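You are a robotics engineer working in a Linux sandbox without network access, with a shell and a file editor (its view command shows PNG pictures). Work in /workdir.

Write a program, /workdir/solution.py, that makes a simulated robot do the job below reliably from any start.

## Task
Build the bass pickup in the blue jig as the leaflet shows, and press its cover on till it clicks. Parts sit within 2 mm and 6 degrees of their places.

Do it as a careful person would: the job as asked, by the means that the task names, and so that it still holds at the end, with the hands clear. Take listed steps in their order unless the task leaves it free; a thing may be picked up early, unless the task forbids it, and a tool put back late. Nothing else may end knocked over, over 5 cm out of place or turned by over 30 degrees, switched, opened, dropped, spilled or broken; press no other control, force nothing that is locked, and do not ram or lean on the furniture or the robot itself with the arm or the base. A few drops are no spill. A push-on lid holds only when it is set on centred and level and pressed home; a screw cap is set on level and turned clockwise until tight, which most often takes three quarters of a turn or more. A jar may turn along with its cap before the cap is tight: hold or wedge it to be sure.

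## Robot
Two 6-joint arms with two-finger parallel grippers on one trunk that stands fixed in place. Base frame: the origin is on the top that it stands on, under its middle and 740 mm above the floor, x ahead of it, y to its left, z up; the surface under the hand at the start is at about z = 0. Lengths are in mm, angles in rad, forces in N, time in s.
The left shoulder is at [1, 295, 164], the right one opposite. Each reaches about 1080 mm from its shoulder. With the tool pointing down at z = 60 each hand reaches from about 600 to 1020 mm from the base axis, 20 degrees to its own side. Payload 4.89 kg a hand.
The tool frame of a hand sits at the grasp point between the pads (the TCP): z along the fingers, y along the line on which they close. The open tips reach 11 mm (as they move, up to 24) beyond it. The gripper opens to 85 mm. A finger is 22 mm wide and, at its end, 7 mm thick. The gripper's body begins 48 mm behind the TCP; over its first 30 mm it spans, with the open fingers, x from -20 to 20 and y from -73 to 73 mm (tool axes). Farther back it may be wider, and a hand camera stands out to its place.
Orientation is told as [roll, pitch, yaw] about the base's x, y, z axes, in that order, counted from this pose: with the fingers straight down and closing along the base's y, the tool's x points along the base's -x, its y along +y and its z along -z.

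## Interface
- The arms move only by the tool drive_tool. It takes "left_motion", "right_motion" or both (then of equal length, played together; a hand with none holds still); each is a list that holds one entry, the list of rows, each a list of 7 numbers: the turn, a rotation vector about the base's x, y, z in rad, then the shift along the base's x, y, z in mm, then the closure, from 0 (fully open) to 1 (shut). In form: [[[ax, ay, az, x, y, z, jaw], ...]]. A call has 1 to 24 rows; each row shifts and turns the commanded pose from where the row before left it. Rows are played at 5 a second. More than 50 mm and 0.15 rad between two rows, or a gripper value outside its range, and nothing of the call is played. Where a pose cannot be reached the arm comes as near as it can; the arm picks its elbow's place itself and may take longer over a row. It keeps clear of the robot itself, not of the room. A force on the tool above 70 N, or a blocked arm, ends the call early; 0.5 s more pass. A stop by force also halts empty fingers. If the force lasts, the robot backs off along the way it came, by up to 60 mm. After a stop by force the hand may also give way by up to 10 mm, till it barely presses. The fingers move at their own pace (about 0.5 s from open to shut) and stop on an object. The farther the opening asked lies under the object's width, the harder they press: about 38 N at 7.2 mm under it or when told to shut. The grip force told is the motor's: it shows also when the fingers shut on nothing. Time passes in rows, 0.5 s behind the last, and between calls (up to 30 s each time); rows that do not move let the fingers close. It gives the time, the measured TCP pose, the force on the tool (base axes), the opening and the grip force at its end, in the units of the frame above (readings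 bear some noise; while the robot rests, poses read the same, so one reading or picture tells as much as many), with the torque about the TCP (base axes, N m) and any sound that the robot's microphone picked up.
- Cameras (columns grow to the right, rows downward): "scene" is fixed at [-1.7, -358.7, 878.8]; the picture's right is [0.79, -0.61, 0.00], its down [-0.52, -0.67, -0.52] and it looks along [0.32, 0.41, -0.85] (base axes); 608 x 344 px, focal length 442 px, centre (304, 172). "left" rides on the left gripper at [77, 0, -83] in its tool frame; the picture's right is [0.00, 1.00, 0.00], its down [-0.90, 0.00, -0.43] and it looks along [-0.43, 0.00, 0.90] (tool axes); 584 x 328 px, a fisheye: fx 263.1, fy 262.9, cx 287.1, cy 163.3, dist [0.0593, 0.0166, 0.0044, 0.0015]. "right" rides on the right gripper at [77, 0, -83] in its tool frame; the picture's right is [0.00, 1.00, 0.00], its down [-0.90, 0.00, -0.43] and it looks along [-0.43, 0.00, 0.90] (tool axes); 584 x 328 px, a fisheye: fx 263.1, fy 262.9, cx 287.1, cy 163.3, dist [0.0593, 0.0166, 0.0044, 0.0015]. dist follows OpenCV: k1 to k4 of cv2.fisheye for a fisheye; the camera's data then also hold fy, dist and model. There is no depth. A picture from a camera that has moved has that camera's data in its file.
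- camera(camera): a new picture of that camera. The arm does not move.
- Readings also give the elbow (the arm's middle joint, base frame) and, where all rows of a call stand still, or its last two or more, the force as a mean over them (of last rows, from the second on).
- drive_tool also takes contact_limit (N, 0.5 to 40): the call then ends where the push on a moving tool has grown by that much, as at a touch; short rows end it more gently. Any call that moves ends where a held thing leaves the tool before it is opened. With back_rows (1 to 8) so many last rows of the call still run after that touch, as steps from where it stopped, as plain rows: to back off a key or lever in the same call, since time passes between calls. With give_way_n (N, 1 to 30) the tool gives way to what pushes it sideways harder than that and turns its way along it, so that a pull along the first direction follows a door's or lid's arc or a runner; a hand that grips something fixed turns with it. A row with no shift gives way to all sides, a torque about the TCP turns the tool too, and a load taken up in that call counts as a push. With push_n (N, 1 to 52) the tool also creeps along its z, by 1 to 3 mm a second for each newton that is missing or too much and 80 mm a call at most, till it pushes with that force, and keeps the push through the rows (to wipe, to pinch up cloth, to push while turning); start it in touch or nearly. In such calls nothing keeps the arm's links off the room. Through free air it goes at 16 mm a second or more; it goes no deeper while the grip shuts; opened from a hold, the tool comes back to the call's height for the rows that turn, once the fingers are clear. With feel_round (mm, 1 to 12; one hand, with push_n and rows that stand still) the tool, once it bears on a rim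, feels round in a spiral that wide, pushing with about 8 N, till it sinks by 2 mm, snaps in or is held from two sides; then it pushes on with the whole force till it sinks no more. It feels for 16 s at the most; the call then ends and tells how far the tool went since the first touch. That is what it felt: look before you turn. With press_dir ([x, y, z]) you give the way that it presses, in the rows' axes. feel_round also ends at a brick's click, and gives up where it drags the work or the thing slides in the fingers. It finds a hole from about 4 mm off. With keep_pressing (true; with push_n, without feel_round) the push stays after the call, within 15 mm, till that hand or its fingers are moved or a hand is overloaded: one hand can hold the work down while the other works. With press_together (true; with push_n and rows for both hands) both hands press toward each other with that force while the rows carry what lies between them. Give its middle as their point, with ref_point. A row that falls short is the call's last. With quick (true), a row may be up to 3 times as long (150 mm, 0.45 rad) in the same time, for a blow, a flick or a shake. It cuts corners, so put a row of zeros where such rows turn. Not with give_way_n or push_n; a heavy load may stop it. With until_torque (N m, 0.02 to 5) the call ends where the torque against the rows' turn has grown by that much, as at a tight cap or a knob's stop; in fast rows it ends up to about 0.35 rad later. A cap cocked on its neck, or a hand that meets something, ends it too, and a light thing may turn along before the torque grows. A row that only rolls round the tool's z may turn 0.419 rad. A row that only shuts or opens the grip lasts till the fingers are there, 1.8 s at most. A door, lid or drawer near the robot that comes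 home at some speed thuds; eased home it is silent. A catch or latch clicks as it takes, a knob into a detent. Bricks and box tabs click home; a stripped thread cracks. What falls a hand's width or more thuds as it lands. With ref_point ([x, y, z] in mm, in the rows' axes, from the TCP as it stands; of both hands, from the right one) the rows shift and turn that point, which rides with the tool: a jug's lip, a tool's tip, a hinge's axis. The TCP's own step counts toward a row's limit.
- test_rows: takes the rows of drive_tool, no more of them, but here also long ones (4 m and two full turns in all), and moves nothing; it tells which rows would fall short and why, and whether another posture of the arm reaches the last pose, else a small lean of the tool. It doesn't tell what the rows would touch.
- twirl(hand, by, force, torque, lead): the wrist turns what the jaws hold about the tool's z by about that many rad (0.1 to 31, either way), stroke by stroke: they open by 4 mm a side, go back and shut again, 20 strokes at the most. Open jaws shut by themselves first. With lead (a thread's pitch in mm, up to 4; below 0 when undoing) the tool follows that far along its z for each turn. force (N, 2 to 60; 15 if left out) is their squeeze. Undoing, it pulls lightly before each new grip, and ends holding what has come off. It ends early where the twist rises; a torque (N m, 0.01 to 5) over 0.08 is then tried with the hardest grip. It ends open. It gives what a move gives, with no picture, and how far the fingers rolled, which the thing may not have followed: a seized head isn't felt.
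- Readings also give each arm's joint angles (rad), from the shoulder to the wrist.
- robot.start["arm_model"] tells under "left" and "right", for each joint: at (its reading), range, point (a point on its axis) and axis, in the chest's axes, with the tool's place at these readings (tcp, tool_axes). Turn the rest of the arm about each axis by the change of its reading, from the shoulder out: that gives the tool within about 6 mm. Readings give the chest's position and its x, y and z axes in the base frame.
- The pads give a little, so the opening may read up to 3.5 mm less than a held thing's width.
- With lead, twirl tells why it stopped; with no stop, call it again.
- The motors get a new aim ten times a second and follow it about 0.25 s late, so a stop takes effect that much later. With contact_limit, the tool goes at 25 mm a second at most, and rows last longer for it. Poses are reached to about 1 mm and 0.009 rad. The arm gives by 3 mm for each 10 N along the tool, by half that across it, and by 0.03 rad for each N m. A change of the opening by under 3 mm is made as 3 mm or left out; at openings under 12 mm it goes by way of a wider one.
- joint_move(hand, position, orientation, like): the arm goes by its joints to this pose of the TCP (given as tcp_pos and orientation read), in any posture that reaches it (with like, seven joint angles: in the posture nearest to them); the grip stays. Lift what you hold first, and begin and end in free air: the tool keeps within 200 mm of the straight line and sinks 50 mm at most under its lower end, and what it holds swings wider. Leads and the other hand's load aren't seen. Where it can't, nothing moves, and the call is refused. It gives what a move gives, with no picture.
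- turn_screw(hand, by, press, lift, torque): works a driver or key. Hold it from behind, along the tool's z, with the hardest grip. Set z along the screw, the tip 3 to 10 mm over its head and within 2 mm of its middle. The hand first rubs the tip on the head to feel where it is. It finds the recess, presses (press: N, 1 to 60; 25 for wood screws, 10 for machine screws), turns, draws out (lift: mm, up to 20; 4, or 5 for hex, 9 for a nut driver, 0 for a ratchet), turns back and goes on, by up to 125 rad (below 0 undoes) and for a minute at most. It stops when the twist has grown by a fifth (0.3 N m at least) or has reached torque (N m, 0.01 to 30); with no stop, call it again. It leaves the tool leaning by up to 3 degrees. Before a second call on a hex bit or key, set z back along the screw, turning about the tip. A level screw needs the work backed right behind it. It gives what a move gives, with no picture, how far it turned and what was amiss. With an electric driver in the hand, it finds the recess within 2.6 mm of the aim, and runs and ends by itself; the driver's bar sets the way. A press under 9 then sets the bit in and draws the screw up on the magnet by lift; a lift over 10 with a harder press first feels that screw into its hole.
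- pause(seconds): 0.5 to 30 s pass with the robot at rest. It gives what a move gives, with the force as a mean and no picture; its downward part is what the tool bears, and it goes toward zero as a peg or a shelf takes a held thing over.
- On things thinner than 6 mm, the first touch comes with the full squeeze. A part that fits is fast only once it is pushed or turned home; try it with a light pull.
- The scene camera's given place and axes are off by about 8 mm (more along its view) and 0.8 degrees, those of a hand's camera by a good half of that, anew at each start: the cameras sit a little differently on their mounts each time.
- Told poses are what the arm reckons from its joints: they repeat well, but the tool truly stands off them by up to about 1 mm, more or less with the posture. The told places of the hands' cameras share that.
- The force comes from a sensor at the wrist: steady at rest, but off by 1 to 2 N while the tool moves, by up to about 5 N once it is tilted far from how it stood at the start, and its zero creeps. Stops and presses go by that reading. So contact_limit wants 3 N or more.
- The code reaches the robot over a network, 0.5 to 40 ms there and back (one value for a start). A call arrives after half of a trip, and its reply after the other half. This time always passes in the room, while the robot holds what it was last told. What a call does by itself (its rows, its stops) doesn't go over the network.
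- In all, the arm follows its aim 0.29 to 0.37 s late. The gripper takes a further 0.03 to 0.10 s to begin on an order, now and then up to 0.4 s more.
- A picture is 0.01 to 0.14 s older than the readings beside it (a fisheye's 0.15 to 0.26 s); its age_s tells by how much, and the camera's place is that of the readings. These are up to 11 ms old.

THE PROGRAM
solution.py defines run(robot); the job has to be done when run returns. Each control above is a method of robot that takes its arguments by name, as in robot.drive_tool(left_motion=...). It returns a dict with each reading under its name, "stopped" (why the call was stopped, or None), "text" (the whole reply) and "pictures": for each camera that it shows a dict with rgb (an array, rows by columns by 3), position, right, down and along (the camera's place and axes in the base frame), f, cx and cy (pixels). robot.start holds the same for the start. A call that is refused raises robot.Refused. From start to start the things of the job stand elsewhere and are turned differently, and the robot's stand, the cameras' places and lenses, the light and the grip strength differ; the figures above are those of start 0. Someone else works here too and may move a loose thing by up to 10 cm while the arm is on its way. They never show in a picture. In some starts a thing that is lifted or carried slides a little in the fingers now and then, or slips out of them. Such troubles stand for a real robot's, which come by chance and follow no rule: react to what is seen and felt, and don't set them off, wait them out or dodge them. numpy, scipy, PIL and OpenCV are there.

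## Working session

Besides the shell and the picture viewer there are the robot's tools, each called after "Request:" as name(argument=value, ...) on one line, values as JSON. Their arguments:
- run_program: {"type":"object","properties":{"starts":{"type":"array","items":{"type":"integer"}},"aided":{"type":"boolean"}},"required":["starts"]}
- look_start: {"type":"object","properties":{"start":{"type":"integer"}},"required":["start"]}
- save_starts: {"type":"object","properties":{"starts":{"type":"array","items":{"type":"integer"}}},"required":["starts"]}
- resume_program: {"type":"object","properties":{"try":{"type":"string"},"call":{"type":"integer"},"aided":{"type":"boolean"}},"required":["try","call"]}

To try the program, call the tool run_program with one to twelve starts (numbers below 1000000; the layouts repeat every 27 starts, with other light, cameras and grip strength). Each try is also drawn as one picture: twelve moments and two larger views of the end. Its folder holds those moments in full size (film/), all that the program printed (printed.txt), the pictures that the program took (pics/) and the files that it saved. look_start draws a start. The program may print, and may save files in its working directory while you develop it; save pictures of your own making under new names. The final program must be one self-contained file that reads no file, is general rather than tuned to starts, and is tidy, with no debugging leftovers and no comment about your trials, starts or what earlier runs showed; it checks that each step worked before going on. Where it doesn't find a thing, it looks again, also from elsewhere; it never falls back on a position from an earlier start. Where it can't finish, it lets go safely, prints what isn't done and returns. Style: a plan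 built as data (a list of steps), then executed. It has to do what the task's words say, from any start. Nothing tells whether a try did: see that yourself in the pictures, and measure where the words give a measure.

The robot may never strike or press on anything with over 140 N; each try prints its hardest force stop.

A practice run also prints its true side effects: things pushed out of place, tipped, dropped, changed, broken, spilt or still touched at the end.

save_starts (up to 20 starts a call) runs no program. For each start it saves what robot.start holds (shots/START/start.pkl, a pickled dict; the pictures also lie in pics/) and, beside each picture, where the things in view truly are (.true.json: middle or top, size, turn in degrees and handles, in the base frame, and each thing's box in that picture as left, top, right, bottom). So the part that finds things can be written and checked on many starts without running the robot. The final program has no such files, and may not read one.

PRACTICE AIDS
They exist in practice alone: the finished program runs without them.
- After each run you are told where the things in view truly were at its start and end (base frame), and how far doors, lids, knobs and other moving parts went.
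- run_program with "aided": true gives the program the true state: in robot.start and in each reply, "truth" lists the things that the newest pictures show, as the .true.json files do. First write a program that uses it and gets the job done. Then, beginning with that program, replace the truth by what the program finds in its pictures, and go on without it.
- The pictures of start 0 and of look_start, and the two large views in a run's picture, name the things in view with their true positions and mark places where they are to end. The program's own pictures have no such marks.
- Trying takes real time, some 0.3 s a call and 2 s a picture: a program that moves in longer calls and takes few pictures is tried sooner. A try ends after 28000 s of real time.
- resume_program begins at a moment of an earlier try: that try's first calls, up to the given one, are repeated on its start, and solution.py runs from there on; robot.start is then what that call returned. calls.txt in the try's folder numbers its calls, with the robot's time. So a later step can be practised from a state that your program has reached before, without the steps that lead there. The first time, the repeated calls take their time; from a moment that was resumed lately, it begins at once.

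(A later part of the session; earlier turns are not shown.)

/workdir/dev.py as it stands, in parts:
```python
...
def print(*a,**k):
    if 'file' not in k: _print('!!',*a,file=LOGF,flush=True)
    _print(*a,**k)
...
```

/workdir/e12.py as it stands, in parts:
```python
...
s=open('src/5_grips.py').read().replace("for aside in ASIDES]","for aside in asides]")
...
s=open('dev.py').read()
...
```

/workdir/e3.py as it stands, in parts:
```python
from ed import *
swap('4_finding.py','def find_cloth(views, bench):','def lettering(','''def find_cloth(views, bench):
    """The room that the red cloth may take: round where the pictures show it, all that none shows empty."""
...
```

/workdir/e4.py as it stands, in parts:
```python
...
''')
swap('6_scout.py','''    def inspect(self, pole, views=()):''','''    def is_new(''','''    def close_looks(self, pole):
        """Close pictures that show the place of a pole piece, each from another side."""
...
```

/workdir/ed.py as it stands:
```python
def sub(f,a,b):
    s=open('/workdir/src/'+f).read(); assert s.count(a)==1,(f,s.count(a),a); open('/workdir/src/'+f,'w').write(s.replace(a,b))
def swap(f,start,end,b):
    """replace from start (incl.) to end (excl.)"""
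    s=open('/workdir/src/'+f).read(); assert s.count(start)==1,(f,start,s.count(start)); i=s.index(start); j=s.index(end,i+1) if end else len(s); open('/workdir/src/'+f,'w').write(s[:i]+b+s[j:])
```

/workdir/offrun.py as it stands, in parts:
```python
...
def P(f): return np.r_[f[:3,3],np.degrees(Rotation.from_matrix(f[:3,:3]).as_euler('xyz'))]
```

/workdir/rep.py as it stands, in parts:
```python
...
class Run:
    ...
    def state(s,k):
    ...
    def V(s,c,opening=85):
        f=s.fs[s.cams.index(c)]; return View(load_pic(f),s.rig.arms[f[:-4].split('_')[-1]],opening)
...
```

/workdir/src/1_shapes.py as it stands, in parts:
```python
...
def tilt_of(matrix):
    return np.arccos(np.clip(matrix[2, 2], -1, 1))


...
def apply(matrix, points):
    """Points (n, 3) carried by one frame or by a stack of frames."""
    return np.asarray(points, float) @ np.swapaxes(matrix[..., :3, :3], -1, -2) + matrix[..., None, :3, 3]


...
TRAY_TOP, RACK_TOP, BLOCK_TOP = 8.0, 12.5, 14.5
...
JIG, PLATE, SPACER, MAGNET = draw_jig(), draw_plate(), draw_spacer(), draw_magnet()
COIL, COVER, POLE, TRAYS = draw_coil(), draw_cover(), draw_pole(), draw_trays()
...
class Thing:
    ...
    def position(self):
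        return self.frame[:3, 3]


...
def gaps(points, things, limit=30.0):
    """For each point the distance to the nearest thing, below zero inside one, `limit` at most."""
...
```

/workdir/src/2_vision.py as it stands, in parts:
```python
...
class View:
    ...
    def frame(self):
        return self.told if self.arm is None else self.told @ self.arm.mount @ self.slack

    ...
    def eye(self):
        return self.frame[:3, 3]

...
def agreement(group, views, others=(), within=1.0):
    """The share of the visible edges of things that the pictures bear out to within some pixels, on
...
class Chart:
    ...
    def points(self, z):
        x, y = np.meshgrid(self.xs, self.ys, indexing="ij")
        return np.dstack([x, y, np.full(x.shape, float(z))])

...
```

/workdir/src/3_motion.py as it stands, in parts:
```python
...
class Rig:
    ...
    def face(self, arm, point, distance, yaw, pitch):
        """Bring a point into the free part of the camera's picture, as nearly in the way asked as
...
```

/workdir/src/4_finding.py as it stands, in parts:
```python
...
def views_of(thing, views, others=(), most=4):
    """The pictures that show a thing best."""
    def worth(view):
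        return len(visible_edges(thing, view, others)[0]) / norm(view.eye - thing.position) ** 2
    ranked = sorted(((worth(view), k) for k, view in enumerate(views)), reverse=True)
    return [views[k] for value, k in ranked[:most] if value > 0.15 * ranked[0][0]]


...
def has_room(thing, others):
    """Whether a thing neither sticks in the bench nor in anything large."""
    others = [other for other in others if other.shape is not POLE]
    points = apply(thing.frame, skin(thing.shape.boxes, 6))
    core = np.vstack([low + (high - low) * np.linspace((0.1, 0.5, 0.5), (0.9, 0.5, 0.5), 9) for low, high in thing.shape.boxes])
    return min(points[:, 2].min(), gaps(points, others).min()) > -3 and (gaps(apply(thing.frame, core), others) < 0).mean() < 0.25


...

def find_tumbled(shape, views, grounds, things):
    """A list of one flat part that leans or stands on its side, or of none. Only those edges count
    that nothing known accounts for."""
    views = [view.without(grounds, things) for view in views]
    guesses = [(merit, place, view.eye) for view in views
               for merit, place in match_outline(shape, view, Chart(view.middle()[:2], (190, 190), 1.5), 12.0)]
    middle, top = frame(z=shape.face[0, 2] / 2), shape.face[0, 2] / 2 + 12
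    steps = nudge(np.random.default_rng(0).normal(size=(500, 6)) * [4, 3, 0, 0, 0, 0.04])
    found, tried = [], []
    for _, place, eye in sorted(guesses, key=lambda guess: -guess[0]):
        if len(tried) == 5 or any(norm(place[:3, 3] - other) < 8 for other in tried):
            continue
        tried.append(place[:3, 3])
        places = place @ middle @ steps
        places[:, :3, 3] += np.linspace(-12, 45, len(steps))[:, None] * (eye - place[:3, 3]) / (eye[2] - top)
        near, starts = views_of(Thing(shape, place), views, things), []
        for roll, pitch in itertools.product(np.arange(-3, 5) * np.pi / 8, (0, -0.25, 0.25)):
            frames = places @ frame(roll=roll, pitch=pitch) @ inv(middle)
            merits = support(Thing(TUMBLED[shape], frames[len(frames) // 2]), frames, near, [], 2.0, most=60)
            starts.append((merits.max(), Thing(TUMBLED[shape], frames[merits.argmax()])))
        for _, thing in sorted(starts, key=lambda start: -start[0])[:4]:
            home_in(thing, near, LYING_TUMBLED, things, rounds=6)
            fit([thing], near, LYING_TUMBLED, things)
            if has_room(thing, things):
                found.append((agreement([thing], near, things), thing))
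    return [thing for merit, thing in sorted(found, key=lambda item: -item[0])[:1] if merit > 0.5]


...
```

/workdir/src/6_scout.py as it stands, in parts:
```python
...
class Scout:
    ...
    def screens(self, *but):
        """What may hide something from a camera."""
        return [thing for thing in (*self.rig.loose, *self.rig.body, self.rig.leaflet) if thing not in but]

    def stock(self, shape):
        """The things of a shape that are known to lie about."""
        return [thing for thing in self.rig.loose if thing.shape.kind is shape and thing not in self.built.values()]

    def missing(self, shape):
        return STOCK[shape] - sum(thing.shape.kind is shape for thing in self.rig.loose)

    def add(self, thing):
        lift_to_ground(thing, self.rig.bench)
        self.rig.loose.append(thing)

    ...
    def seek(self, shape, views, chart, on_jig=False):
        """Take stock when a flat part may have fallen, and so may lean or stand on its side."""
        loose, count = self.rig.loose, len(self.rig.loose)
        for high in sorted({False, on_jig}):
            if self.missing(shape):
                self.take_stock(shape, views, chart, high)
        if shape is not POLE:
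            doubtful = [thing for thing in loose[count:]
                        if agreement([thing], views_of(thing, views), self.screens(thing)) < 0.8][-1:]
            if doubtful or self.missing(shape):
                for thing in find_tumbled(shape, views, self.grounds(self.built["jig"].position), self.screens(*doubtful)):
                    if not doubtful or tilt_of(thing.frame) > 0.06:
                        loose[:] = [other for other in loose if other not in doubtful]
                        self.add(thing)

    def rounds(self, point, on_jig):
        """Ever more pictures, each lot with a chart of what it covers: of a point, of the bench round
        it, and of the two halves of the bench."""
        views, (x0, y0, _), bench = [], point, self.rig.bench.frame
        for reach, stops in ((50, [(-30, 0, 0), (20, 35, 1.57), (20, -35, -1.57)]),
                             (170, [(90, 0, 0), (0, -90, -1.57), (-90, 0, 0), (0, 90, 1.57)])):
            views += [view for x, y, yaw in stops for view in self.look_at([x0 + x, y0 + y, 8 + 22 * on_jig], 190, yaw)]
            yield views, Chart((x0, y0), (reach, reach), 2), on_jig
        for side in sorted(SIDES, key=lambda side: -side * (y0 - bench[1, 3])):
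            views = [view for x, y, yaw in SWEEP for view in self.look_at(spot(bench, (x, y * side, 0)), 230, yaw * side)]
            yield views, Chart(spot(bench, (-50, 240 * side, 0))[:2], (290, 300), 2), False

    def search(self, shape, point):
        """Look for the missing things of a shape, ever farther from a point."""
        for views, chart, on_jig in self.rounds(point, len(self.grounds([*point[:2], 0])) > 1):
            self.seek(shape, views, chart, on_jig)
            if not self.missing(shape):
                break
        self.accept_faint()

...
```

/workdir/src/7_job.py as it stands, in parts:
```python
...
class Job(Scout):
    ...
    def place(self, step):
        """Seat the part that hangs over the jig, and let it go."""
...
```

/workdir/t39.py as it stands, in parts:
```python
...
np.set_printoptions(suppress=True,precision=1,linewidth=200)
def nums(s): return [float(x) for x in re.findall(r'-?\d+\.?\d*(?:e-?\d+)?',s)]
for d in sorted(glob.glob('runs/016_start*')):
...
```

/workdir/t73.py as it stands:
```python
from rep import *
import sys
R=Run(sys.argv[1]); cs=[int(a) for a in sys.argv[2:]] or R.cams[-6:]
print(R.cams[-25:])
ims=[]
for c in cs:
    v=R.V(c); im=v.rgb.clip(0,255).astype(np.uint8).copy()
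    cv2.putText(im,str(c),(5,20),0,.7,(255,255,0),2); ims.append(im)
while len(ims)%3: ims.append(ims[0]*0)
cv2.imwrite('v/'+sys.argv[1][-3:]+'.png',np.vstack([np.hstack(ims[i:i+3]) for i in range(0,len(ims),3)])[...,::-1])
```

View /workdir/v/166.png

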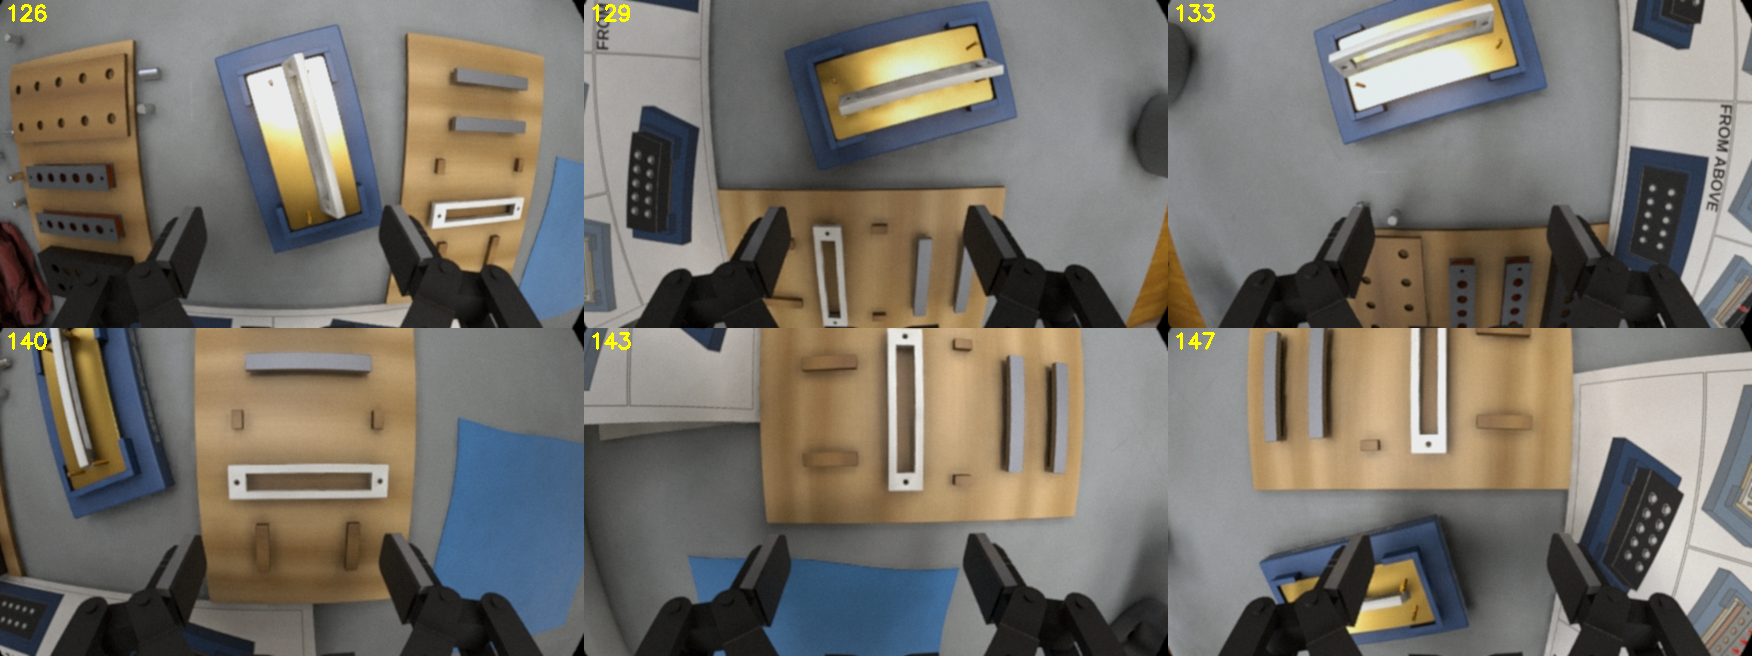

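```bash
cd /workdir && export OMP_NUM_THREADS=1 OPENBLAS_NUM_THREADS=1; cat offrun.py | head -40; cat > t85.py <<'EOF'
from rep import *
import offrun
R=Run('029_start166'); job=R.state(1)
views=[R.V(c) for c in (126,129,133)]
t=min(job.stock(SPACER),key=lambda t:t.position[0]); job.rig.loose.remove(t)
t0=time.time()
G=find_tumbled.__globals__
old=G['has_room']
def hr(t,o):
    r=old(t,o); print('   cand',P(t.frame),r,round(agreement([t],views_of(t,views,o),o),2)); return r
G['has_room']=hr
job.seek(SPACER,views,None,True)
print([(P(t.frame),t.shape is SPACER) for t in job.stock(SPACER)],time.time()-t0)
EOF
python t85.py
```

```text
from off import *
SH.update({'pole piece':POLE})
def load_v(folder):
    """views of a dev run with the things as the program believed them"""
    L=pickle.load(open(folder+'/vlog.pkl','rb'))
    st=pickle.load(open('shots/0/start.pkl','rb'))
    st['pictures']={c:load_pic(f'{folder}/pics/000_{c}.png') for c in('left','right','scene')} if glob.glob(folder+'/pics/000_left.png') else st['pictures']
    return L,st
def view_of(folder,e,rig):
    if 'pic' in e:
        arm=copy.copy(rig.arms[e['arm']]); arm.mount=e['mount']; p=dict(e['pic']); p['rgb']=cv2.imdecode(p['rgb'],1); v=View(p,arm,e['opening'])
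        T=[Thing(SH[n],f) for n,f,h,b in e['things']]
        for t,(n,f,h,b) in zip(T,e['things']): t.held,t.built=h,b
        return v,T
    cams=[int(l.split()[0]) for l in open(folder+'/calls.txt') if 'camera' in l]
    f=[x for x in sorted(glob.glob(folder+'/pics/*.png')) if '/000_' not in x][cams.index(e['call'])]
    arm=copy.copy(rig.arms[e['arm']]); arm.mount=e['mount']
    v=View(load_pic(f),arm,e['opening'])
    T=[Thing(SH[n],f) for n,f,h,b in e['things']]
    for t,(n,f,h,b) in zip(T,e['things']): t.held,t.built=h,b
    return v,T
def P(f): return np.r_[f[:3,3],np.degrees(Rotation.from_matrix(f[:3,:3]).as_euler('xyz'))]
   cand [390.36 139.28  15.56  -0.15   0.36  90.18] False 0.83
   cand [249.11 -50.25  -0.8   12.61  13.68 109.01] False 0.31
   cand [389.13 140.98  17.88   1.73  -4.53  92.25] False 0.73
   cand [336.63  -9.95  33.08   0.16  -0.24  15.68] True 0.16
   cand [331.4  -47.23  41.34   1.72   0.16  14.04] True 0.18
   cand [303.87 -17.05  28.11   9.41   7.09  15.79] False 0.37
   cand [306.39 -18.47  36.84   0.36   0.2   14.7 ] True 0.27
   cand [302.91 -16.61  25.18  10.88   9.67  17.04] False 0.38
   cand [313.55 -53.2   30.57   0.17   0.5   15.38] True 0.15
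   cand [383.93 131.56  28.23   4.11  -0.9   90.33] True 0.6
   cand [332.89 -52.74  43.43  -0.04  -0.07  13.89] True 0.2
   cand [326.34 -14.3   51.65   5.04  -2.14  15.4 ] True 0.29
   cand [320.61 -35.66  49.03   0.18   0.17  16.7 ] True 0.3
   cand [313.99 -18.14  48.85   0.39   0.07  15.44] True 0.25
   cand [319.95 -49.67  45.47  -0.28   0.23  16.29] True 0.19
   cand [309.23 -19.42  48.21   0.23   0.13  15.27] True 0.16
   cand [381.84 128.13  32.18   7.52  -0.1   90.01] True 0.54
   cand [389.52 138.37  17.5   -0.45  -0.    90.51] False 0.69
   cand [296.12 -23.55  18.31   0.11  -0.23  17.7 ] True 0.33
   cand [320.72 -13.75   1.82 -67.5    0.     4.27] False 0.0
   cand [321.03 -13.73   1.86 -67.5  -14.32   4.27] False 0.0
   cand [320.42 -13.78   1.86 -67.5   14.32   4.27] False 0.12
   cand [320.67 -13.05   0.76 -45.     0.     4.27] False 0.0
   cand [302.09 -18.62   1.82 -67.5    0.    14.58] False 0.0
   cand [302.39 -18.55   1.86 -67.5  -14.32  14.58] False 0.0
   cand [301.8  -18.7    1.86 -67.5   14.32  14.58] False 0.0
   cand [301.92 -17.94   0.76 -45.     0.    14.58] False 0.0
   cand [338.59  -9.1    1.82 -67.5    0.    14.58] False 0.0
   cand [338.89  -9.03   1.86 -67.5  -14.32  14.58] False 0.0
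   cand [338.29  -9.18   1.86 -67.5   14.32  14.58] False 0.0
   cand [338.41  -8.42   0.76 -45.     0.    14.58] False 0.0
   cand [297.11 -39.02   1.82 -67.5    0.   179.59] False 0.0
   cand [296.8  -39.01   1.86 -67.5  -14.32 179.59] False 0.01
   cand [297.42 -39.02   1.86 -67.5   14.32 179.59] False 0.0
   cand [297.1  -39.72   0.76 -45.     0.   179.59] False 0.0
   cand [346.89 -42.24   1.82 -67.5    0.    21.46] False 0.0
   cand [347.18 -42.13   1.86 -67.5  -14.32  21.46] False 0.0
   cand [346.61 -42.35   1.86 -67.5   14.32  21.46] False 0.0
   cand [346.63 -41.59   0.76 -45.     0.    21.46] False 0.0
[(array([390.94, 140.37,  14.47,   0.03,   0.05,  90.06]), True)] 16.408030033111572
```

```bash
cd /workdir && export OMP_NUM_THREADS=1 OPENBLAS_NUM_THREADS=1; cat ed.py off.py | head -50; python - <<'EOF'
from ed import *
sub('4_finding.py',"near, starts = views_of(Thing(shape, place), views, things), []","near, starts = views_of(Thing(shape, place), views), []")
EOF
python t85.py | tail -22
```

```text
def sub(f,a,b):
    s=open('/workdir/src/'+f).read(); assert s.count(a)==1,(f,s.count(a),a); open('/workdir/src/'+f,'w').write(s.replace(a,b))
def swap(f,start,end,b):
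    """replace from start (incl.) to end (excl.)"""
    s=open('/workdir/src/'+f).read(); assert s.count(start)==1,(f,start,s.count(start)); i=s.index(start); j=s.index(end,i+1) if end else len(s); open('/workdir/src/'+f,'w').write(s[:i]+b+s[j:])
"""offline helpers"""
import pickle,json,glob,time,sys
import build
from PIL import Image
exec(build.source())
np.set_printoptions(suppress=True,precision=2,linewidth=160)
def load_pic(path):
    p=json.load(open(path[:-4]+'.json')); p['rgb']=np.array(Image.open(path).convert('RGB')); return p
class Fake:
    class Refused(Exception): pass
    def __init__(s,start):
        s.start=start; s.rd=dict(start); s.rd['text']=''; s.rd['stopped']=None
    def test_rows(s,**k): return {'text':''}
    def drive_tool(s,**k):
        for n in('left','right'):
            for r in k.get(n+'_motion',[[]])[0]:
                F=frame(*s.rd[n+'_tcp_pos'],*s.rd[n+'_orientation']); F[:3,3]+=r[3:6]; F[:3,:3]=Rotation.from_rotvec(r[:3]).as_matrix()@F[:3,:3]
                p=pose_of(F); s.rd[n+'_tcp_pos']=p[:3]; s.rd[n+'_orientation']=p[3:]; s.rd[n+'_width']=85*(1-r[6])
        return dict(s.rd)
def truth(s):
    seen={}
    for c in ['scene','left','right']:
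        for t in json.load(open(f'shots/{s}/pics/000_{c}.true.json'))['things']: seen[(t['name'],tuple(t['centre']))]=t
    return list(seen.values())
def load_run(folder):
    L=pickle.load(open(folder+'/log.pkl','rb')); st=L['start']
    st['pictures']={c:load_pic(f'{folder}/pics/000_{c}.png') for c in('left','right','scene')}
    rig=Rig(Fake(st)); files=[f for f in sorted(glob.glob(folder+'/pics/*.png')) if '/000_' not in f]
    views=[]
    for f,(tag,name,w) in zip(files,L['log']):
        v=View(load_pic(f),rig.arms[name],w); v.tag=tag; v.file=f; views.append(v)
    rig.set_bench(L['bench'])
    return rig,views,L
def overlay(view,things,scale=2,others=None,crop=None):
    im=cv2.resize(view.rgb.clip(0,255).astype(np.uint8),None,fx=scale,fy=scale,interpolation=cv2.INTER_CUBIC)
    for t in things:
        e,pl=visible_edges(t,view,things if others is None else others)
        if len(e):
            for p in view.project(apply(pl,e[:,:3])): cv2.circle(im,tuple(int(x) for x in np.round((p+.5)*scale-.5)),1 if scale>2 else 0,(255,0,255) if t.shape is not POLE else (0,255,0),-1)
    if crop is not None:
        c=(view.project(np.array(crop[0],float))*scale).astype(int); h=int(crop[1]*scale)
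        im=np.pad(im,((h,h),(h,h),(0,0))); c=np.clip(c,0,[im.shape[1]-2*h-1,im.shape[0]-2*h-1]); im=im[c[1]:c[1]+2*h,c[0]:c[0]+2*h]
    return im
def sheet(ims,out,cols):
    h,w=max(i.shape[0] for i in ims),max(i.shape[1] for i in ims); M=np.zeros((h*((len(ims)+cols-1)//cols),w*cols,3),np.uint8)
   cand [296.12 -23.55  18.31   0.11  -0.23  17.7 ] True 0.33
   cand [323.88 -28.6    6.65 -83.65  -6.54  13.08] False 0.0
   cand [318.23 -23.74  38.8   88.04  -6.57  15.59] False 0.56
   cand [321.49 -25.88  15.73 -80.74  -6.07   9.62] False 0.41
   cand [318.53 -22.96  35.87  90.01  -6.64  14.5 ] False 0.48
   cand [314.55 -25.09  32.19  87.16   9.    14.99] False 0.63
   cand [302.85  -8.78  25.56  84.71   7.46  44.18] False 0.17
   cand [305.63 -26.71  21.23  91.76 -30.03  15.31] False 0.55
   cand [ 309.71  -17.63   10.24 -100.54   13.55   10.33] False 0.07
   cand [336.78 -19.32  26.35  86.17 -12.38  16.46] False 0.2
   cand [340.29 -18.     7.03 -82.12 -11.57  14.48] False 0.01
   cand [338.14 -18.57  23.83  88.39  36.27  14.23] False 0.52
   cand [337.39  -4.42   7.61  86.63 -11.23  12.74] False 0.01
   cand [ 317.97  -34.     30.84   83.65   31.26 -167.76] False 0.52
   cand [ 319.13  -32.91   48.23   90.07    9.59 -168.14] True 0.43
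   cand [ 319.06  -34.74   49.94   70.39   12.6  -168.96] True 0.34
   cand [ 316.51  -27.16   49.2   -83.94    4.21 -168.34] True 0.37
   cand [332.61 -32.84  47.84 -93.19 -17.65  16.33] False 0.31
   cand [331.1  -22.19  53.08 106.51 -13.86  16.37] True 0.26
   cand [333.35 -32.97  40.58 -92.18  -8.52  16.12] False 0.44
   cand [318.32 -31.09  32.85  86.99 -14.48  16.56] False 0.39
[(array([390.94, 140.37,  14.47,   0.03,   0.05,  90.06]), True)] 24.202620267868042
```

```bash
cd /workdir && export OMP_NUM_THREADS=1 OPENBLAS_NUM_THREADS=1; grep -ln 'find_tumbled\|\.seek(' t*.py; python - <<'EOF'
from ed import *
sub('4_finding.py','''def find_tumbled(shape, views, grounds, things):
    """A list of one flat part that leans or stands on its side, or of none. Only those edges count
    that nothing known accounts for."""''','''def find_tumbled(shape, views, grounds, things, foot):
    """A list of one flat part that leans or stands on its side at about a height, or of none. Only
    those edges count that nothing known accounts for."""''')
sub('4_finding.py',"1.5), 12.0)]\n    middle, top = frame(z=shape.face[0, 2] / 2), shape.face[0, 2] / 2 + 12","1.5), foot)]\n    middle = frame(z=shape.face[0, 2] / 2)")
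sub('4_finding.py',"np.linspace(-12, 45, len(steps))[:, None] * (eye - place[:3, 3]) / (eye[2] - top)","np.linspace(-12, 24, len(steps))[:, None] * (eye - place[:3, 3]) / (eye[2] - foot)")
sub('4_finding.py','''    """A list of one flat part that leans or stands on its side at about a height, or of none. Only
    those edges count that nothing known accounts for."""''','''    """The likeliest places, with their merits, of a flat part that leans or stands on its side at
    about a height. Only those edges count that nothing known accounts for."""''')
sub('4_finding.py',"    return [thing for merit, thing in sorted(found, key=lambda item: -item[0])[:1] if merit > 0.5]","    return [(merit, thing) for merit, thing in found if merit > 0.5]")
sub('4_finding.py','''    """Whether a thing neither sticks in the bench nor in anything large."""''','''    """Whether a thing neither hangs in the air nor sticks in the bench or in anything large."""''')
sub('4_finding.py',"    return min(points[:, 2].min(), gaps(points, others).min()) > -3 and (gaps(apply(thing.frame, core), others) < 0).mean() < 0.25",
"""    low, gap = points[:, 2].min(), gaps(points, others).min()
    return min(low, gap) > -3 and min(low - BLOCK_TOP, gap) < 4 and (gaps(apply(thing.frame, core), others) < 0).mean() < 0.25""")
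swap('6_scout.py',"            if doubtful or self.missing(shape):","    def rounds",'''            if doubtful or self.missing(shape):
                grounds, others = self.grounds(self.built["jig"].position), self.screens(*doubtful)
                found = [item for foot in (12.0, 38.0)[:1 + on_jig] for item in find_tumbled(shape, views, grounds, others, foot)]
                for _, thing in sorted(found, key=lambda item: -item[0])[:1]:
                    if not doubtful or tilt_of(thing.frame) > 0.06:
                        loose[:] = [other for other in loose if other not in doubtful]
                        self.add(thing)

''')
EOF
python t85.py | tail -42
```

```text
t55.py
t56.py
t85.py
   cand [296.12 -23.55  18.31   0.11  -0.23  17.7 ] True 0.33
   cand [324.07 -28.48   5.83 -84.48  -6.52  12.81] False 0.0
   cand [320.77 -26.91  23.04 -84.99  -7.8    8.47] False 0.29
   cand [318.68 -23.74  35.96  87.35  -6.24  15.68] False 0.61
   cand [318.74 -23.75  35.25  87.47  -6.6   15.72] False 0.59
   cand [313.27 -25.48  28.23  87.76  13.5   14.88] False 0.59
   cand [307.05 -27.    32.97  88.35 -11.94  15.74] False 0.53
   cand [310.23  -7.74  13.21  37.14   8.81  24.21] False 0.22
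   cand [306.65 -14.18  22.16 -86.37   8.88  41.2 ] False 0.17
   cand [332.58 -19.65  45.98  88.28 -11.79  15.8 ] False 0.3
   cand [340.34 -18.26   7.05 -84.34 -11.51  14.7 ] False 0.01
   cand [337.5  -11.79  12.    66.12  -6.74  12.33] False 0.06
   cand [332.68 -15.96  28.75 105.84  22.62  19.69] False 0.31
   cand [ 309.45  -35.7    24.9    83.79   29.67 -169.49] False 0.4
   cand [ 310.51  -33.47   27.65  -88.19   12.47 -163.9 ] False 0.37
   cand [ 320.33  -36.32   44.5    93.21    8.53 -164.1 ] True 0.49
   cand [308.7  -28.14  12.44  68.4   16.94 176.07] False 0.34
   cand [335.36 -25.93  33.06  89.16 -11.04  16.04] False 0.29
   cand [329.33 -18.57  38.69  95.38  -0.94  14.9 ] False 0.32
   cand [ 343.07  -34.2    13.06 -101.06  -12.63   16.21] False 0.19
   cand [322.51 -34.56  28.78 -80.91  -7.78  16.68] False 0.47
   cand [317.18 -23.89  41.45  87.57  -0.07  15.4 ] True 0.5
   cand [316.6  -23.43  44.12  92.55  11.63  15.02] False 0.44
   cand [319.97 -30.58  31.42  88.35  -7.45  15.82] False 0.35
   cand [320.23 -36.43  43.28 -93.29  -7.63  15.85] True 0.51
   cand [316.69 -22.84  39.53  93.37   3.62  14.56] True 0.47
   cand [317.27 -23.76  44.3   87.47  -4.44  15.62] True 0.48
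   cand [317.04 -23.65  46.16  87.32  -7.3   15.89] True 0.6
   cand [317.13 -18.2   39.07 -11.05  -8.15  15.08] True 0.2
   cand [314.81 -24.57  33.6   89.66  32.9   14.57] False 0.35
   cand [317.49 -23.7   47.18  88.5   -7.14  15.46] True 0.39
   cand [315.2  -17.06  47.37   5.16   0.49  15.72] True 0.29
   cand [317.46 -23.88  41.22  87.63   1.19  15.27] True 0.47
   cand [ 310.12  -35.98   25.26   84.96   27.43 -169.08] False 0.42
   cand [ 319.56  -32.61   52.37   85.19    7.18 -161.69] True 0.31
   cand [ 309.72  -33.57   29.31  -87.96   10.83 -163.87] False 0.41
   cand [ 319.02  -29.99   47.33   92.45    7.43 -164.3 ] True 0.51
   cand [331.24 -12.27  46.2    7.67  -7.76  14.88] True 0.12
   cand [331.86 -12.14  44.54   5.28 -10.98  14.5 ] True 0.15
   cand [332.11 -19.72  47.13  88.92 -12.4   16.02] False 0.3
   cand [336.47 -19.32  27.15  86.51 -12.06  16.14] False 0.18
[(array([390.94, 140.37,  14.47,   0.03,   0.05,  90.06]), True), (array([317.04, -23.65,  46.16,  87.32,  -7.3 ,  15.89]), False)] 36.84619760513306
```

```bash
cd /workdir && cat t56.py; cat t55.py | head -30; grep -l 'tumbled' runs/0*/log.txt | while read f; do echo $f $(grep -c 'tumbled' $f); done
```

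```text
"""seek + grasps + set down on recorded falls, fake robot"""
from rep import *
def case(run,k,shape,calls,drop=0):
    R=Run(run); job=R.state(k); V=[R.V(c) for c in calls]; st=pickle.load(open('shots/0/start.pkl','rb'))
    for t in job.rig.loose+job.rig.room+job.rig.body:
        if not hasattr(t.shape,'kind') or t.shape.kind is None: t.shape.kind=t.shape
    job.rig.loose.remove(job.stock(shape)[drop]); job.mishaps=[]; job.failed=[]
    t0=time.time(); job.seek(shape,V,None); t=job.stock(shape)[-1]
    print(run,'tumbled',t.shape is not shape,P(t.frame),round(agreement([t],V,job.screens(t)),2),round(time.time()-t0,1))
    class F2(Fake):
        def drive_tool(s,**k):
            r=Fake.drive_tool(s,**k); n=job.arm.name; w=getattr(job,'want',0)
            if k.get(n+'_motion') and abs(r[n+'_width']-max(w-8,0))<0.01: r[n+'_width']=s.rd[n+'_width']=w
            return r
    fk=F2(st); fk.rd.update(job.rig.reading); job.rig.robot=fk; job.confirm=lambda t:True
    for a in job.rig.arms.values(): a.calibrated=True
    g=job.go_to_grasp(t)
    if g is None:
        print('no grasp; poles near',[P(p.frame) for p in job.stock(POLE) if gaps(p.position[None],[t])[0]<25]); return
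    print('grasp',round(g.cost,1),P(g.hand),g.width,g.opening,g.direct); job.want=g.width
    job.take(t,g); print('grip',P(job.arm.grip)); job.set_down(); print('down',P(t.frame),t.shape is shape,'hand',job.arm.aim.round(2))
case('016_start64',4,MAGNET,(189,192,196))
R=Run('018_start105'); j=R.state(5)
case('018_start105',5,COIL,(261,264,268),int(np.argmin([t.position[0] for t in j.stock(COIL)])))
from rep import *
def case(run,k,shape,calls,drop=None):
    R=Run(run); job=R.state(k); V=[R.V(c) for c in calls]
    for t in job.stock(shape)[:1] if drop is None else [job.stock(shape)[drop]]: job.rig.loose.remove(t)
    things=[t for t in job.rig.loose+job.rig.body+[job.rig.leaflet] if t.shape.name!='cloth']
    grounds=[job.rig.bench]+[t for t in job.built.values() if t.shape is not POLE]
    t0=time.time(); f=find_parts(shape,V,things,1,[14.5,8,0]); print('plain',[P(x.frame) for x in f])
    f=find_tumbled(shape,V,grounds,things); print(run,round(time.time()-t0,1))
    for m,t in LAST[:5]: print('   ',round(m,2),P(t.frame))
    return [overlay(v,[LAST[0][1]],4,crop=(LAST[0][1].position,72)) for v in V[:3]]
ims=case('016_start64',4,MAGNET,(189,192,196))
R=Run('018_start105'); j=R.state(5); print([P(t.frame) for t in j.stock(COIL)])
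ims+=case('018_start105',5,COIL,(261,264,268),int(np.argmin([t.position[0] for t in j.stock(COIL)])))
sheet(ims,'v/a.png',3)
runs/019_start113/log.txt 2
runs/028_start139/log.txt 1
runs/028_start144/log.txt 2
runs/028_start153/log.txt 3
runs/028_start154/log.txt 1
runs/028_start156/log.txt 1
runs/029_start170/log.txt 1
runs/029_start176/log.txt 1
runs/029_start181/log.txt 5
runs/029_start184/log.txt 2
```

```bash
cd /workdir && export OMP_NUM_THREADS=1 OPENBLAS_NUM_THREADS=1; cat > t86.py <<'EOF'
"""regression on all recorded seeks of flat parts"""
from rep import *
import re
NAMES={s.name:s for s in (PLATE,SPACER,MAGNET,COIL,COVER)}
def nums(s): return np.array([float(x) for x in re.findall(r'-?\d+\.?\d*',s)])
def cases():
    for f in sorted(glob.glob('runs/02[89]_*/log.txt')):
        L=open(f).read().splitlines(); k=0; call=0; seen=set()
        for i,l in enumerate(L):
            if l.startswith('== '): k=int(l.split()[1]); first=True
            m=re.match(r'   #(\d+) ',l)
            if m: call=int(m[1])
            if l.startswith(' seek') and k not in seen:
                seen.add(k)
                if 'missing 0' not in l: continue
                sh=l.split()[1]; found=nums(l[l.index('['):])
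                point=next((nums(x[x.index('['):x.index(']')]) for x in L[i:i+3] if x.startswith(' search')),None)
                conf=next((x for x in L[i:] if x.startswith(' confirm')),'')
                if point is None: continue
                yield f.split('/')[1],k,sh,call,point,found,nums(conf[conf.index('['):]) if 'True' in conf else None
part=int(sys.argv[1])
for n,(run,k,sh,call,point,found,conf) in enumerate(cases()):
    if n%2!=part: continue
    R=Run(run); job=R.state(k); shape=NAMES[sh]
    first=next(e for e in R.L if e['tag']=='confirm' and e['call']>int(re.search(rf'== {k} .* call (\d+)',open(R.d+'/log.txt').read())[1]))
    cs=[c for c in R.cams if c<=call+1][-3:]
    conf0=nums(next(l for l in open(R.d+'/log.txt') if l.startswith(f" confirm #{first['call']} ")).split('[')[1])
    job.rig.loose.remove(min(job.stock(shape),key=lambda t:norm(t.position-conf0[:3])))
    V=[R.V(c) for c in cs]; t0=time.time(); n0=len(job.rig.loose)
    job.seek(shape,V,None,len(job.grounds([*point[:2],0]))>1)
    t=job.rig.loose[-1]
    print(run,k,sh,cs,'\n   was',found,'\n   now',(P(t.frame),round(agreement([t],views_of(t,V),job.screens(t)),2)) if len(job.rig.loose)>n0 else None,round(time.time()-t0),'s\n   conf',conf,flush=True)
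EOF
(python t86.py 0 > /tmp/a0.txt 2>&1 & python t86.py 1 > /tmp/a1.txt 2>&1; wait); cat /tmp/a0.txt /tmp/a1.txt | cut -c1-130
```

```text
028_start132 2 spacer [171, 174, 178] 
   was [339.95 339.72  14.74   0.19  -0.09  90.13   0.93] 
   now (array([339.96, 339.76,  14.54,   0.06,   0.05,  90.13]), np.float64(0.92)) 1 s
   conf [340.47 339.31  14.61   0.19  -0.21  90.02   0.88]
028_start139 0 baseplate [89, 92, 96] 
   was [459.53 138.46  14.75   0.03   0.21  89.09   0.98] 
   now (array([459.51, 138.45,  14.87,   0.11,   0.16,  89.09]), np.float64(0.98)) 1 s
   conf [459.34 137.77  14.67   0.03   0.16  89.2    0.95]
028_start140 1 spacer [128, 131, 135] 
   was [330.33 139.12  12.24   4.79  12.07 108.56   0.9 ] 
   now (array([330.34, 139.15,  12.87,   4.74,  12.05, 108.56]), np.float64(0.89)) 2 s
   conf [330.2  138.37  12.39   4.78  12.04 108.52   0.9 ]
028_start141 1 spacer [118, 121, 125] 
   was [287.12 304.3   11.35 -16.24  -0.18  99.81   0.91] 
   now (array([287.58, 304.37,  12.27, -20.31,  -0.13,  99.78]), np.float64(0.93)) 2 s
   conf [342.45 339.38  14.2    0.01  -0.16  89.83   0.88]
028_start142 3 magnet [192, 195, 199] 
   was [276.38 -19.62   6.34   4.1    1.   162.95   0.97] 
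   now (array([276.65, -18.62,   9.1 ,  -6.83,   0.84, 162.88]), np.float64(0.66)) 10 s
   conf [307.62  39.8   14.25  -3.43  -0.58  90.15   0.99]
028_start144 0 baseplate [89, 92, 96] 
   was [325.07  73.28  -0.52   0.24  -0.28  91.58   1.  ] 
   now (array([325.07,  73.28,   0.43,   0.27,  -0.27,  91.58]), np.float64(1.0)) 24 s
   conf [325.42  73.09  -0.5    0.25  -0.25  91.48   0.77]
028_start153 2 spacer [192, 195, 199] 
   was [302.7  313.6   12.06  20.01  -0.27  93.26   0.81] 
   now (array([302.53, 313.62,  12.88,  22.46,  -0.3 ,  93.27]), np.float64(0.79)) 15 s
   conf [296.18 285.51  12.28  21.61  -0.    93.74   0.91]
028_start155 4 magnet [229, 232, 236] 
   was [272.99 287.76  10.22  -7.27  -5.6   93.64   1.  ] 
   now (array([272.85, 287.47,  13.09,  -5.98,  -5.83,  93.89]), np.float64(0.64)) 9 s
   conf [273.45 286.67  10.22  -7.29  -5.53  93.87   0.93]
028_start156 0 baseplate [95, 98, 102] 
   was [386.52 143.24   3.92  -1.27  -2.78 124.1    1.  ] 
   now (array([386.53, 143.23,   3.93,  -1.24,  -2.82, 124.1 ]), np.float64(1.0)) 2 s
   conf [386.85 142.96   3.94  -1.27  -2.78 124.06   1.  ]
Traceback (most recent call last):
  File "/workdir/t86.py", line 25, in <module>
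    first=next(e for e in R.L if e['tag']=='confirm' and e['call']>int(re.search(rf'== {k} .* call (\d+)',open(R.d+'/log.txt').rea
StopIteration
028_start132 6 coil [310, 313, 317] 
   was [353.81 -70.3    8.04   0.04  -0.05  89.94   0.94] 
   now (array([353.83, -70.31,   8.12,  -0.06,   0.11,  89.94]), np.float64(0.95)) 1 s
   conf [353.85 -70.4    7.97   0.04  -0.12  89.99   0.99]
028_start139 2 spacer [177, 180, 184] 
   was [324.38  26.42   4.86 -27.98  -0.02  14.79   0.97] 
   now (array([324.37,  26.41,   5.76, -28.02,  -0.13,  14.79]), np.float64(0.95)) 32 s
   conf None
028_start140 6 coil [299, 302, 306] 
   was [ 404.53 -119.14    7.87    0.12    0.11   89.9     0.99] 
   now (array([ 404.55, -119.07,    8.22,   -0.06,   -0.21,   89.95]), np.float64(0.99)) 2 s
   conf [ 404.37 -119.06    7.88    0.12    0.06   89.92    0.99]
028_start141 2 spacer [166, 169, 173] 
   was [287.17 286.04  11.69 -21.68   0.37  99.59   0.94] 
   now (array([287.17, 286.04,  12.82, -21.68,   0.39,  99.59]), np.float64(0.93)) 2 s
   conf [287.48 285.92  11.79 -21.67   0.26  99.34   0.97]
028_start142 4 magnet [240, 243, 247] 
   was [241.81 -19.72   6.67  -0.14   0.04 163.12   1.  ] 
   now (array([241.81, -19.72,   8.02,  -0.14,   0.04, 163.12]), np.float64(0.76)) 11 s
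   conf [242.68 -19.82   6.72  -0.14   0.07 163.04   1.  ]
028_start153 1 spacer [146, 149, 153] 
   was [302.49 313.52  12.45  22.26   0.24  93.74   0.83] 
   now (array([302.51, 313.61,  12.57,  21.98,   0.08,  93.75]), np.float64(0.83)) 19 s
   conf [339.97 339.14  14.45  -0.24   0.05  90.1    0.96]
028_start154 3 magnet [222, 225, 229] 
   was [312.21 184.1   36.41   8.42   0.37  88.71   0.89] 
   now (array([312.25, 184.1 ,  36.94,   7.49,   1.33,  88.8 ]), np.float64(0.91)) 21 s
   conf [311.86 183.64  36.43   8.41   0.47  87.7    0.9 ]
028_start155 17 cover [673, 676, 680] 
   was [ 465.56 -120.7     7.94   -0.09    0.11   89.78    0.88] 
   now (array([ 465.61, -120.73,    8.4 ,   -0.27,    0.25,   89.8 ]), np.float64(0.83)) 1 s
   conf [ 465.52 -121.1     7.92   -0.09    0.06   89.75    0.94]
028_start156 3 magnet [206, 209, 213] 
   was [264.11 289.36  16.07  -9.24   0.53  87.93   0.8 ] 
   now (array([312.67, 192.69,   7.28,  77.84,  -1.85, 179.05]), np.float64(0.6)) 25 s
   conf [263.26 289.98  13.94  -0.32   0.2   88.17   1.  ]
028_start158 3 magnet [189, 192, 196] 
   was [257.6  340.16  14.05  -0.03  -0.01  90.05   0.9 ] 
   now (array([257.59, 340.15,  13.79,  -0.18,  -0.07,  90.04]), np.float64(0.9)) 1 s
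   conf [257.84 339.49  14.11  -0.03   0.03  90.05   1.  ]
Traceback (most recent call last):
  File "/workdir/t86.py", line 24, in <module>
    R=Run(run); job=R.state(k); shape=NAMES[sh]
  File "/workdir/rep.py", line 9, in __init__
    s.cams=[int(l.split()[0]) for l in open(s.d+'/calls.txt') if 'camera' in l]
                                       ~~~~^^^^^^^^^^^^^^^^^^
FileNotFoundError: [Errno 2] No such file or directory: 'runs/029_start163/calls.txt'
```

```bash
cd /workdir && export OMP_NUM_THREADS=1 OPENBLAS_NUM_THREADS=1; python t73.py 028_start156 206 209 213 >/dev/null; grep -v '^   #\|test:' runs/028_start156/log.txt | awk '/== 3 /,/== 5 /' | cut -c1-170 | head -30; grep -A8 '^mount' runs/028_start156/log.txt
```

```text
== 3 far magnet after call 186 t=266.7 cpu=47
 grasp right at [306.05 290.41  14.16   0.52  -0.01  90.19] cost 0.7 [306.29 290.4   40.66  -0.52   0.01 -89.81] 12.0 24.0 True
 confirm #189 magnet True [306.41 289.55  14.15   0.52  -0.03  90.02] 1.0
 feel_top 0.35
 DROP at row 2
!! far magnet: the magnet slipped out of the fingers
 seek magnet missing 0  [264.11 289.36  16.07  -9.24   0.53  87.93] 0.8
 search magnet [307.79 119.22  68.5 ] missing 0 [array([264.11, 289.36,  16.07,  -9.24,   0.53,  87.93])]
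 grasp right at [263.86 290.51  13.96  -0.31   0.24  90.33] NONE
 grasp right at [264.11 289.36  16.07  -9.24   0.53  87.93] NONE
 review magnet missing 0 poles missing 0
 grasp right at [263.86 290.51  13.96  -0.31   0.24  90.33] NONE
 grasp right at [264.11 289.36  16.07  -9.24   0.53  87.93] NONE
 seek magnet missing 1  [263.86 290.51  13.96  -0.31   0.24  90.33] 0.49
 seek magnet missing 1  [263.86 290.51  13.96  -0.31   0.24  90.33] 0.47
 seek magnet missing 1  [263.86 290.51  13.96  -0.31   0.24  90.33] 0.57
 seek magnet missing 1  [263.86 290.51  13.96  -0.31   0.24  90.33] 0.59
 search magnet [264.15 264.36  16.07] missing 1 [array([263.86, 290.51,  13.96,  -0.31,   0.24,  90.33])]
 drag from [264.11 289.36  16.07  -9.24   0.53  87.93] by [  0.04 -25.     0.  ]
 grasp right at [263.86 290.51  13.96  -0.31   0.24  90.33] cost 0.7 [263.72 290.63  40.46   0.31  -0.24 -89.67] 12.0 24.0 True
 confirm #319 magnet True [263.26 289.98  13.94  -0.32   0.2   88.17] 1.0
 feel_top 0.46
 sight #332 grip [ -0.13  -0.   -26.18   0.    -0.17   0.04] ag 0.63 jig [318.79  92.06  -0.16  -0.    -0.01 125.56] 0.89 off seat [   0.77   -0.06   41.02    0.14    0.1
 sight #335 grip [ -0.06   0.05 -26.19   0.    -0.21  -0.02] ag 0.71 jig [318.82  91.96  -0.18   0.    -0.01 125.44] 0.88 off seat [ -0.07  -0.4   12.61   0.14   0.15 180
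 insert True (0, 0) err [ 0.18 -0.44  4.49] [-0.29 -0.11  0.07] lowest 5.5
 tamp True [-0.02]
 seat #347 True [ 0.  0.  0.  0.  0. -0.] 0.87
== 4 near magnet after call 347 t=537.4 cpu=116
 seek magnet missing 0 tumbled [313.52 191.22   5.28  91.49  -1.57 177.63] 0.79
 search magnet [363.67 290.35  -0.01] missing 0 [array([313.52, 191.22,   5.28,  91.49,  -1.57, 177.63])]
mount [-1.45 -2.66  4.48 -0.01  0.22  0.2 ]
   jig [318.39  92.54   0.01  -0.     0.   125.53]
   cloth [0. 0. 0. 0. 0. 0.]
   cover [ 466.96 -119.59    7.96    0.01    0.05   90.02]
   baseplate [459.21 290.63  14.42  -0.02   0.02  90.07]
   spacer [390.24 290.62  13.96   0.15  -0.12  90.12]
   spacer [346.08 290.57  14.15   0.07  -0.15  90.08]
   coil [ 352.76 -119.76    7.38    0.03   -0.06   90.13]
   coil [ 404.88 -119.69    7.74   -0.     -0.07   90.16]
```

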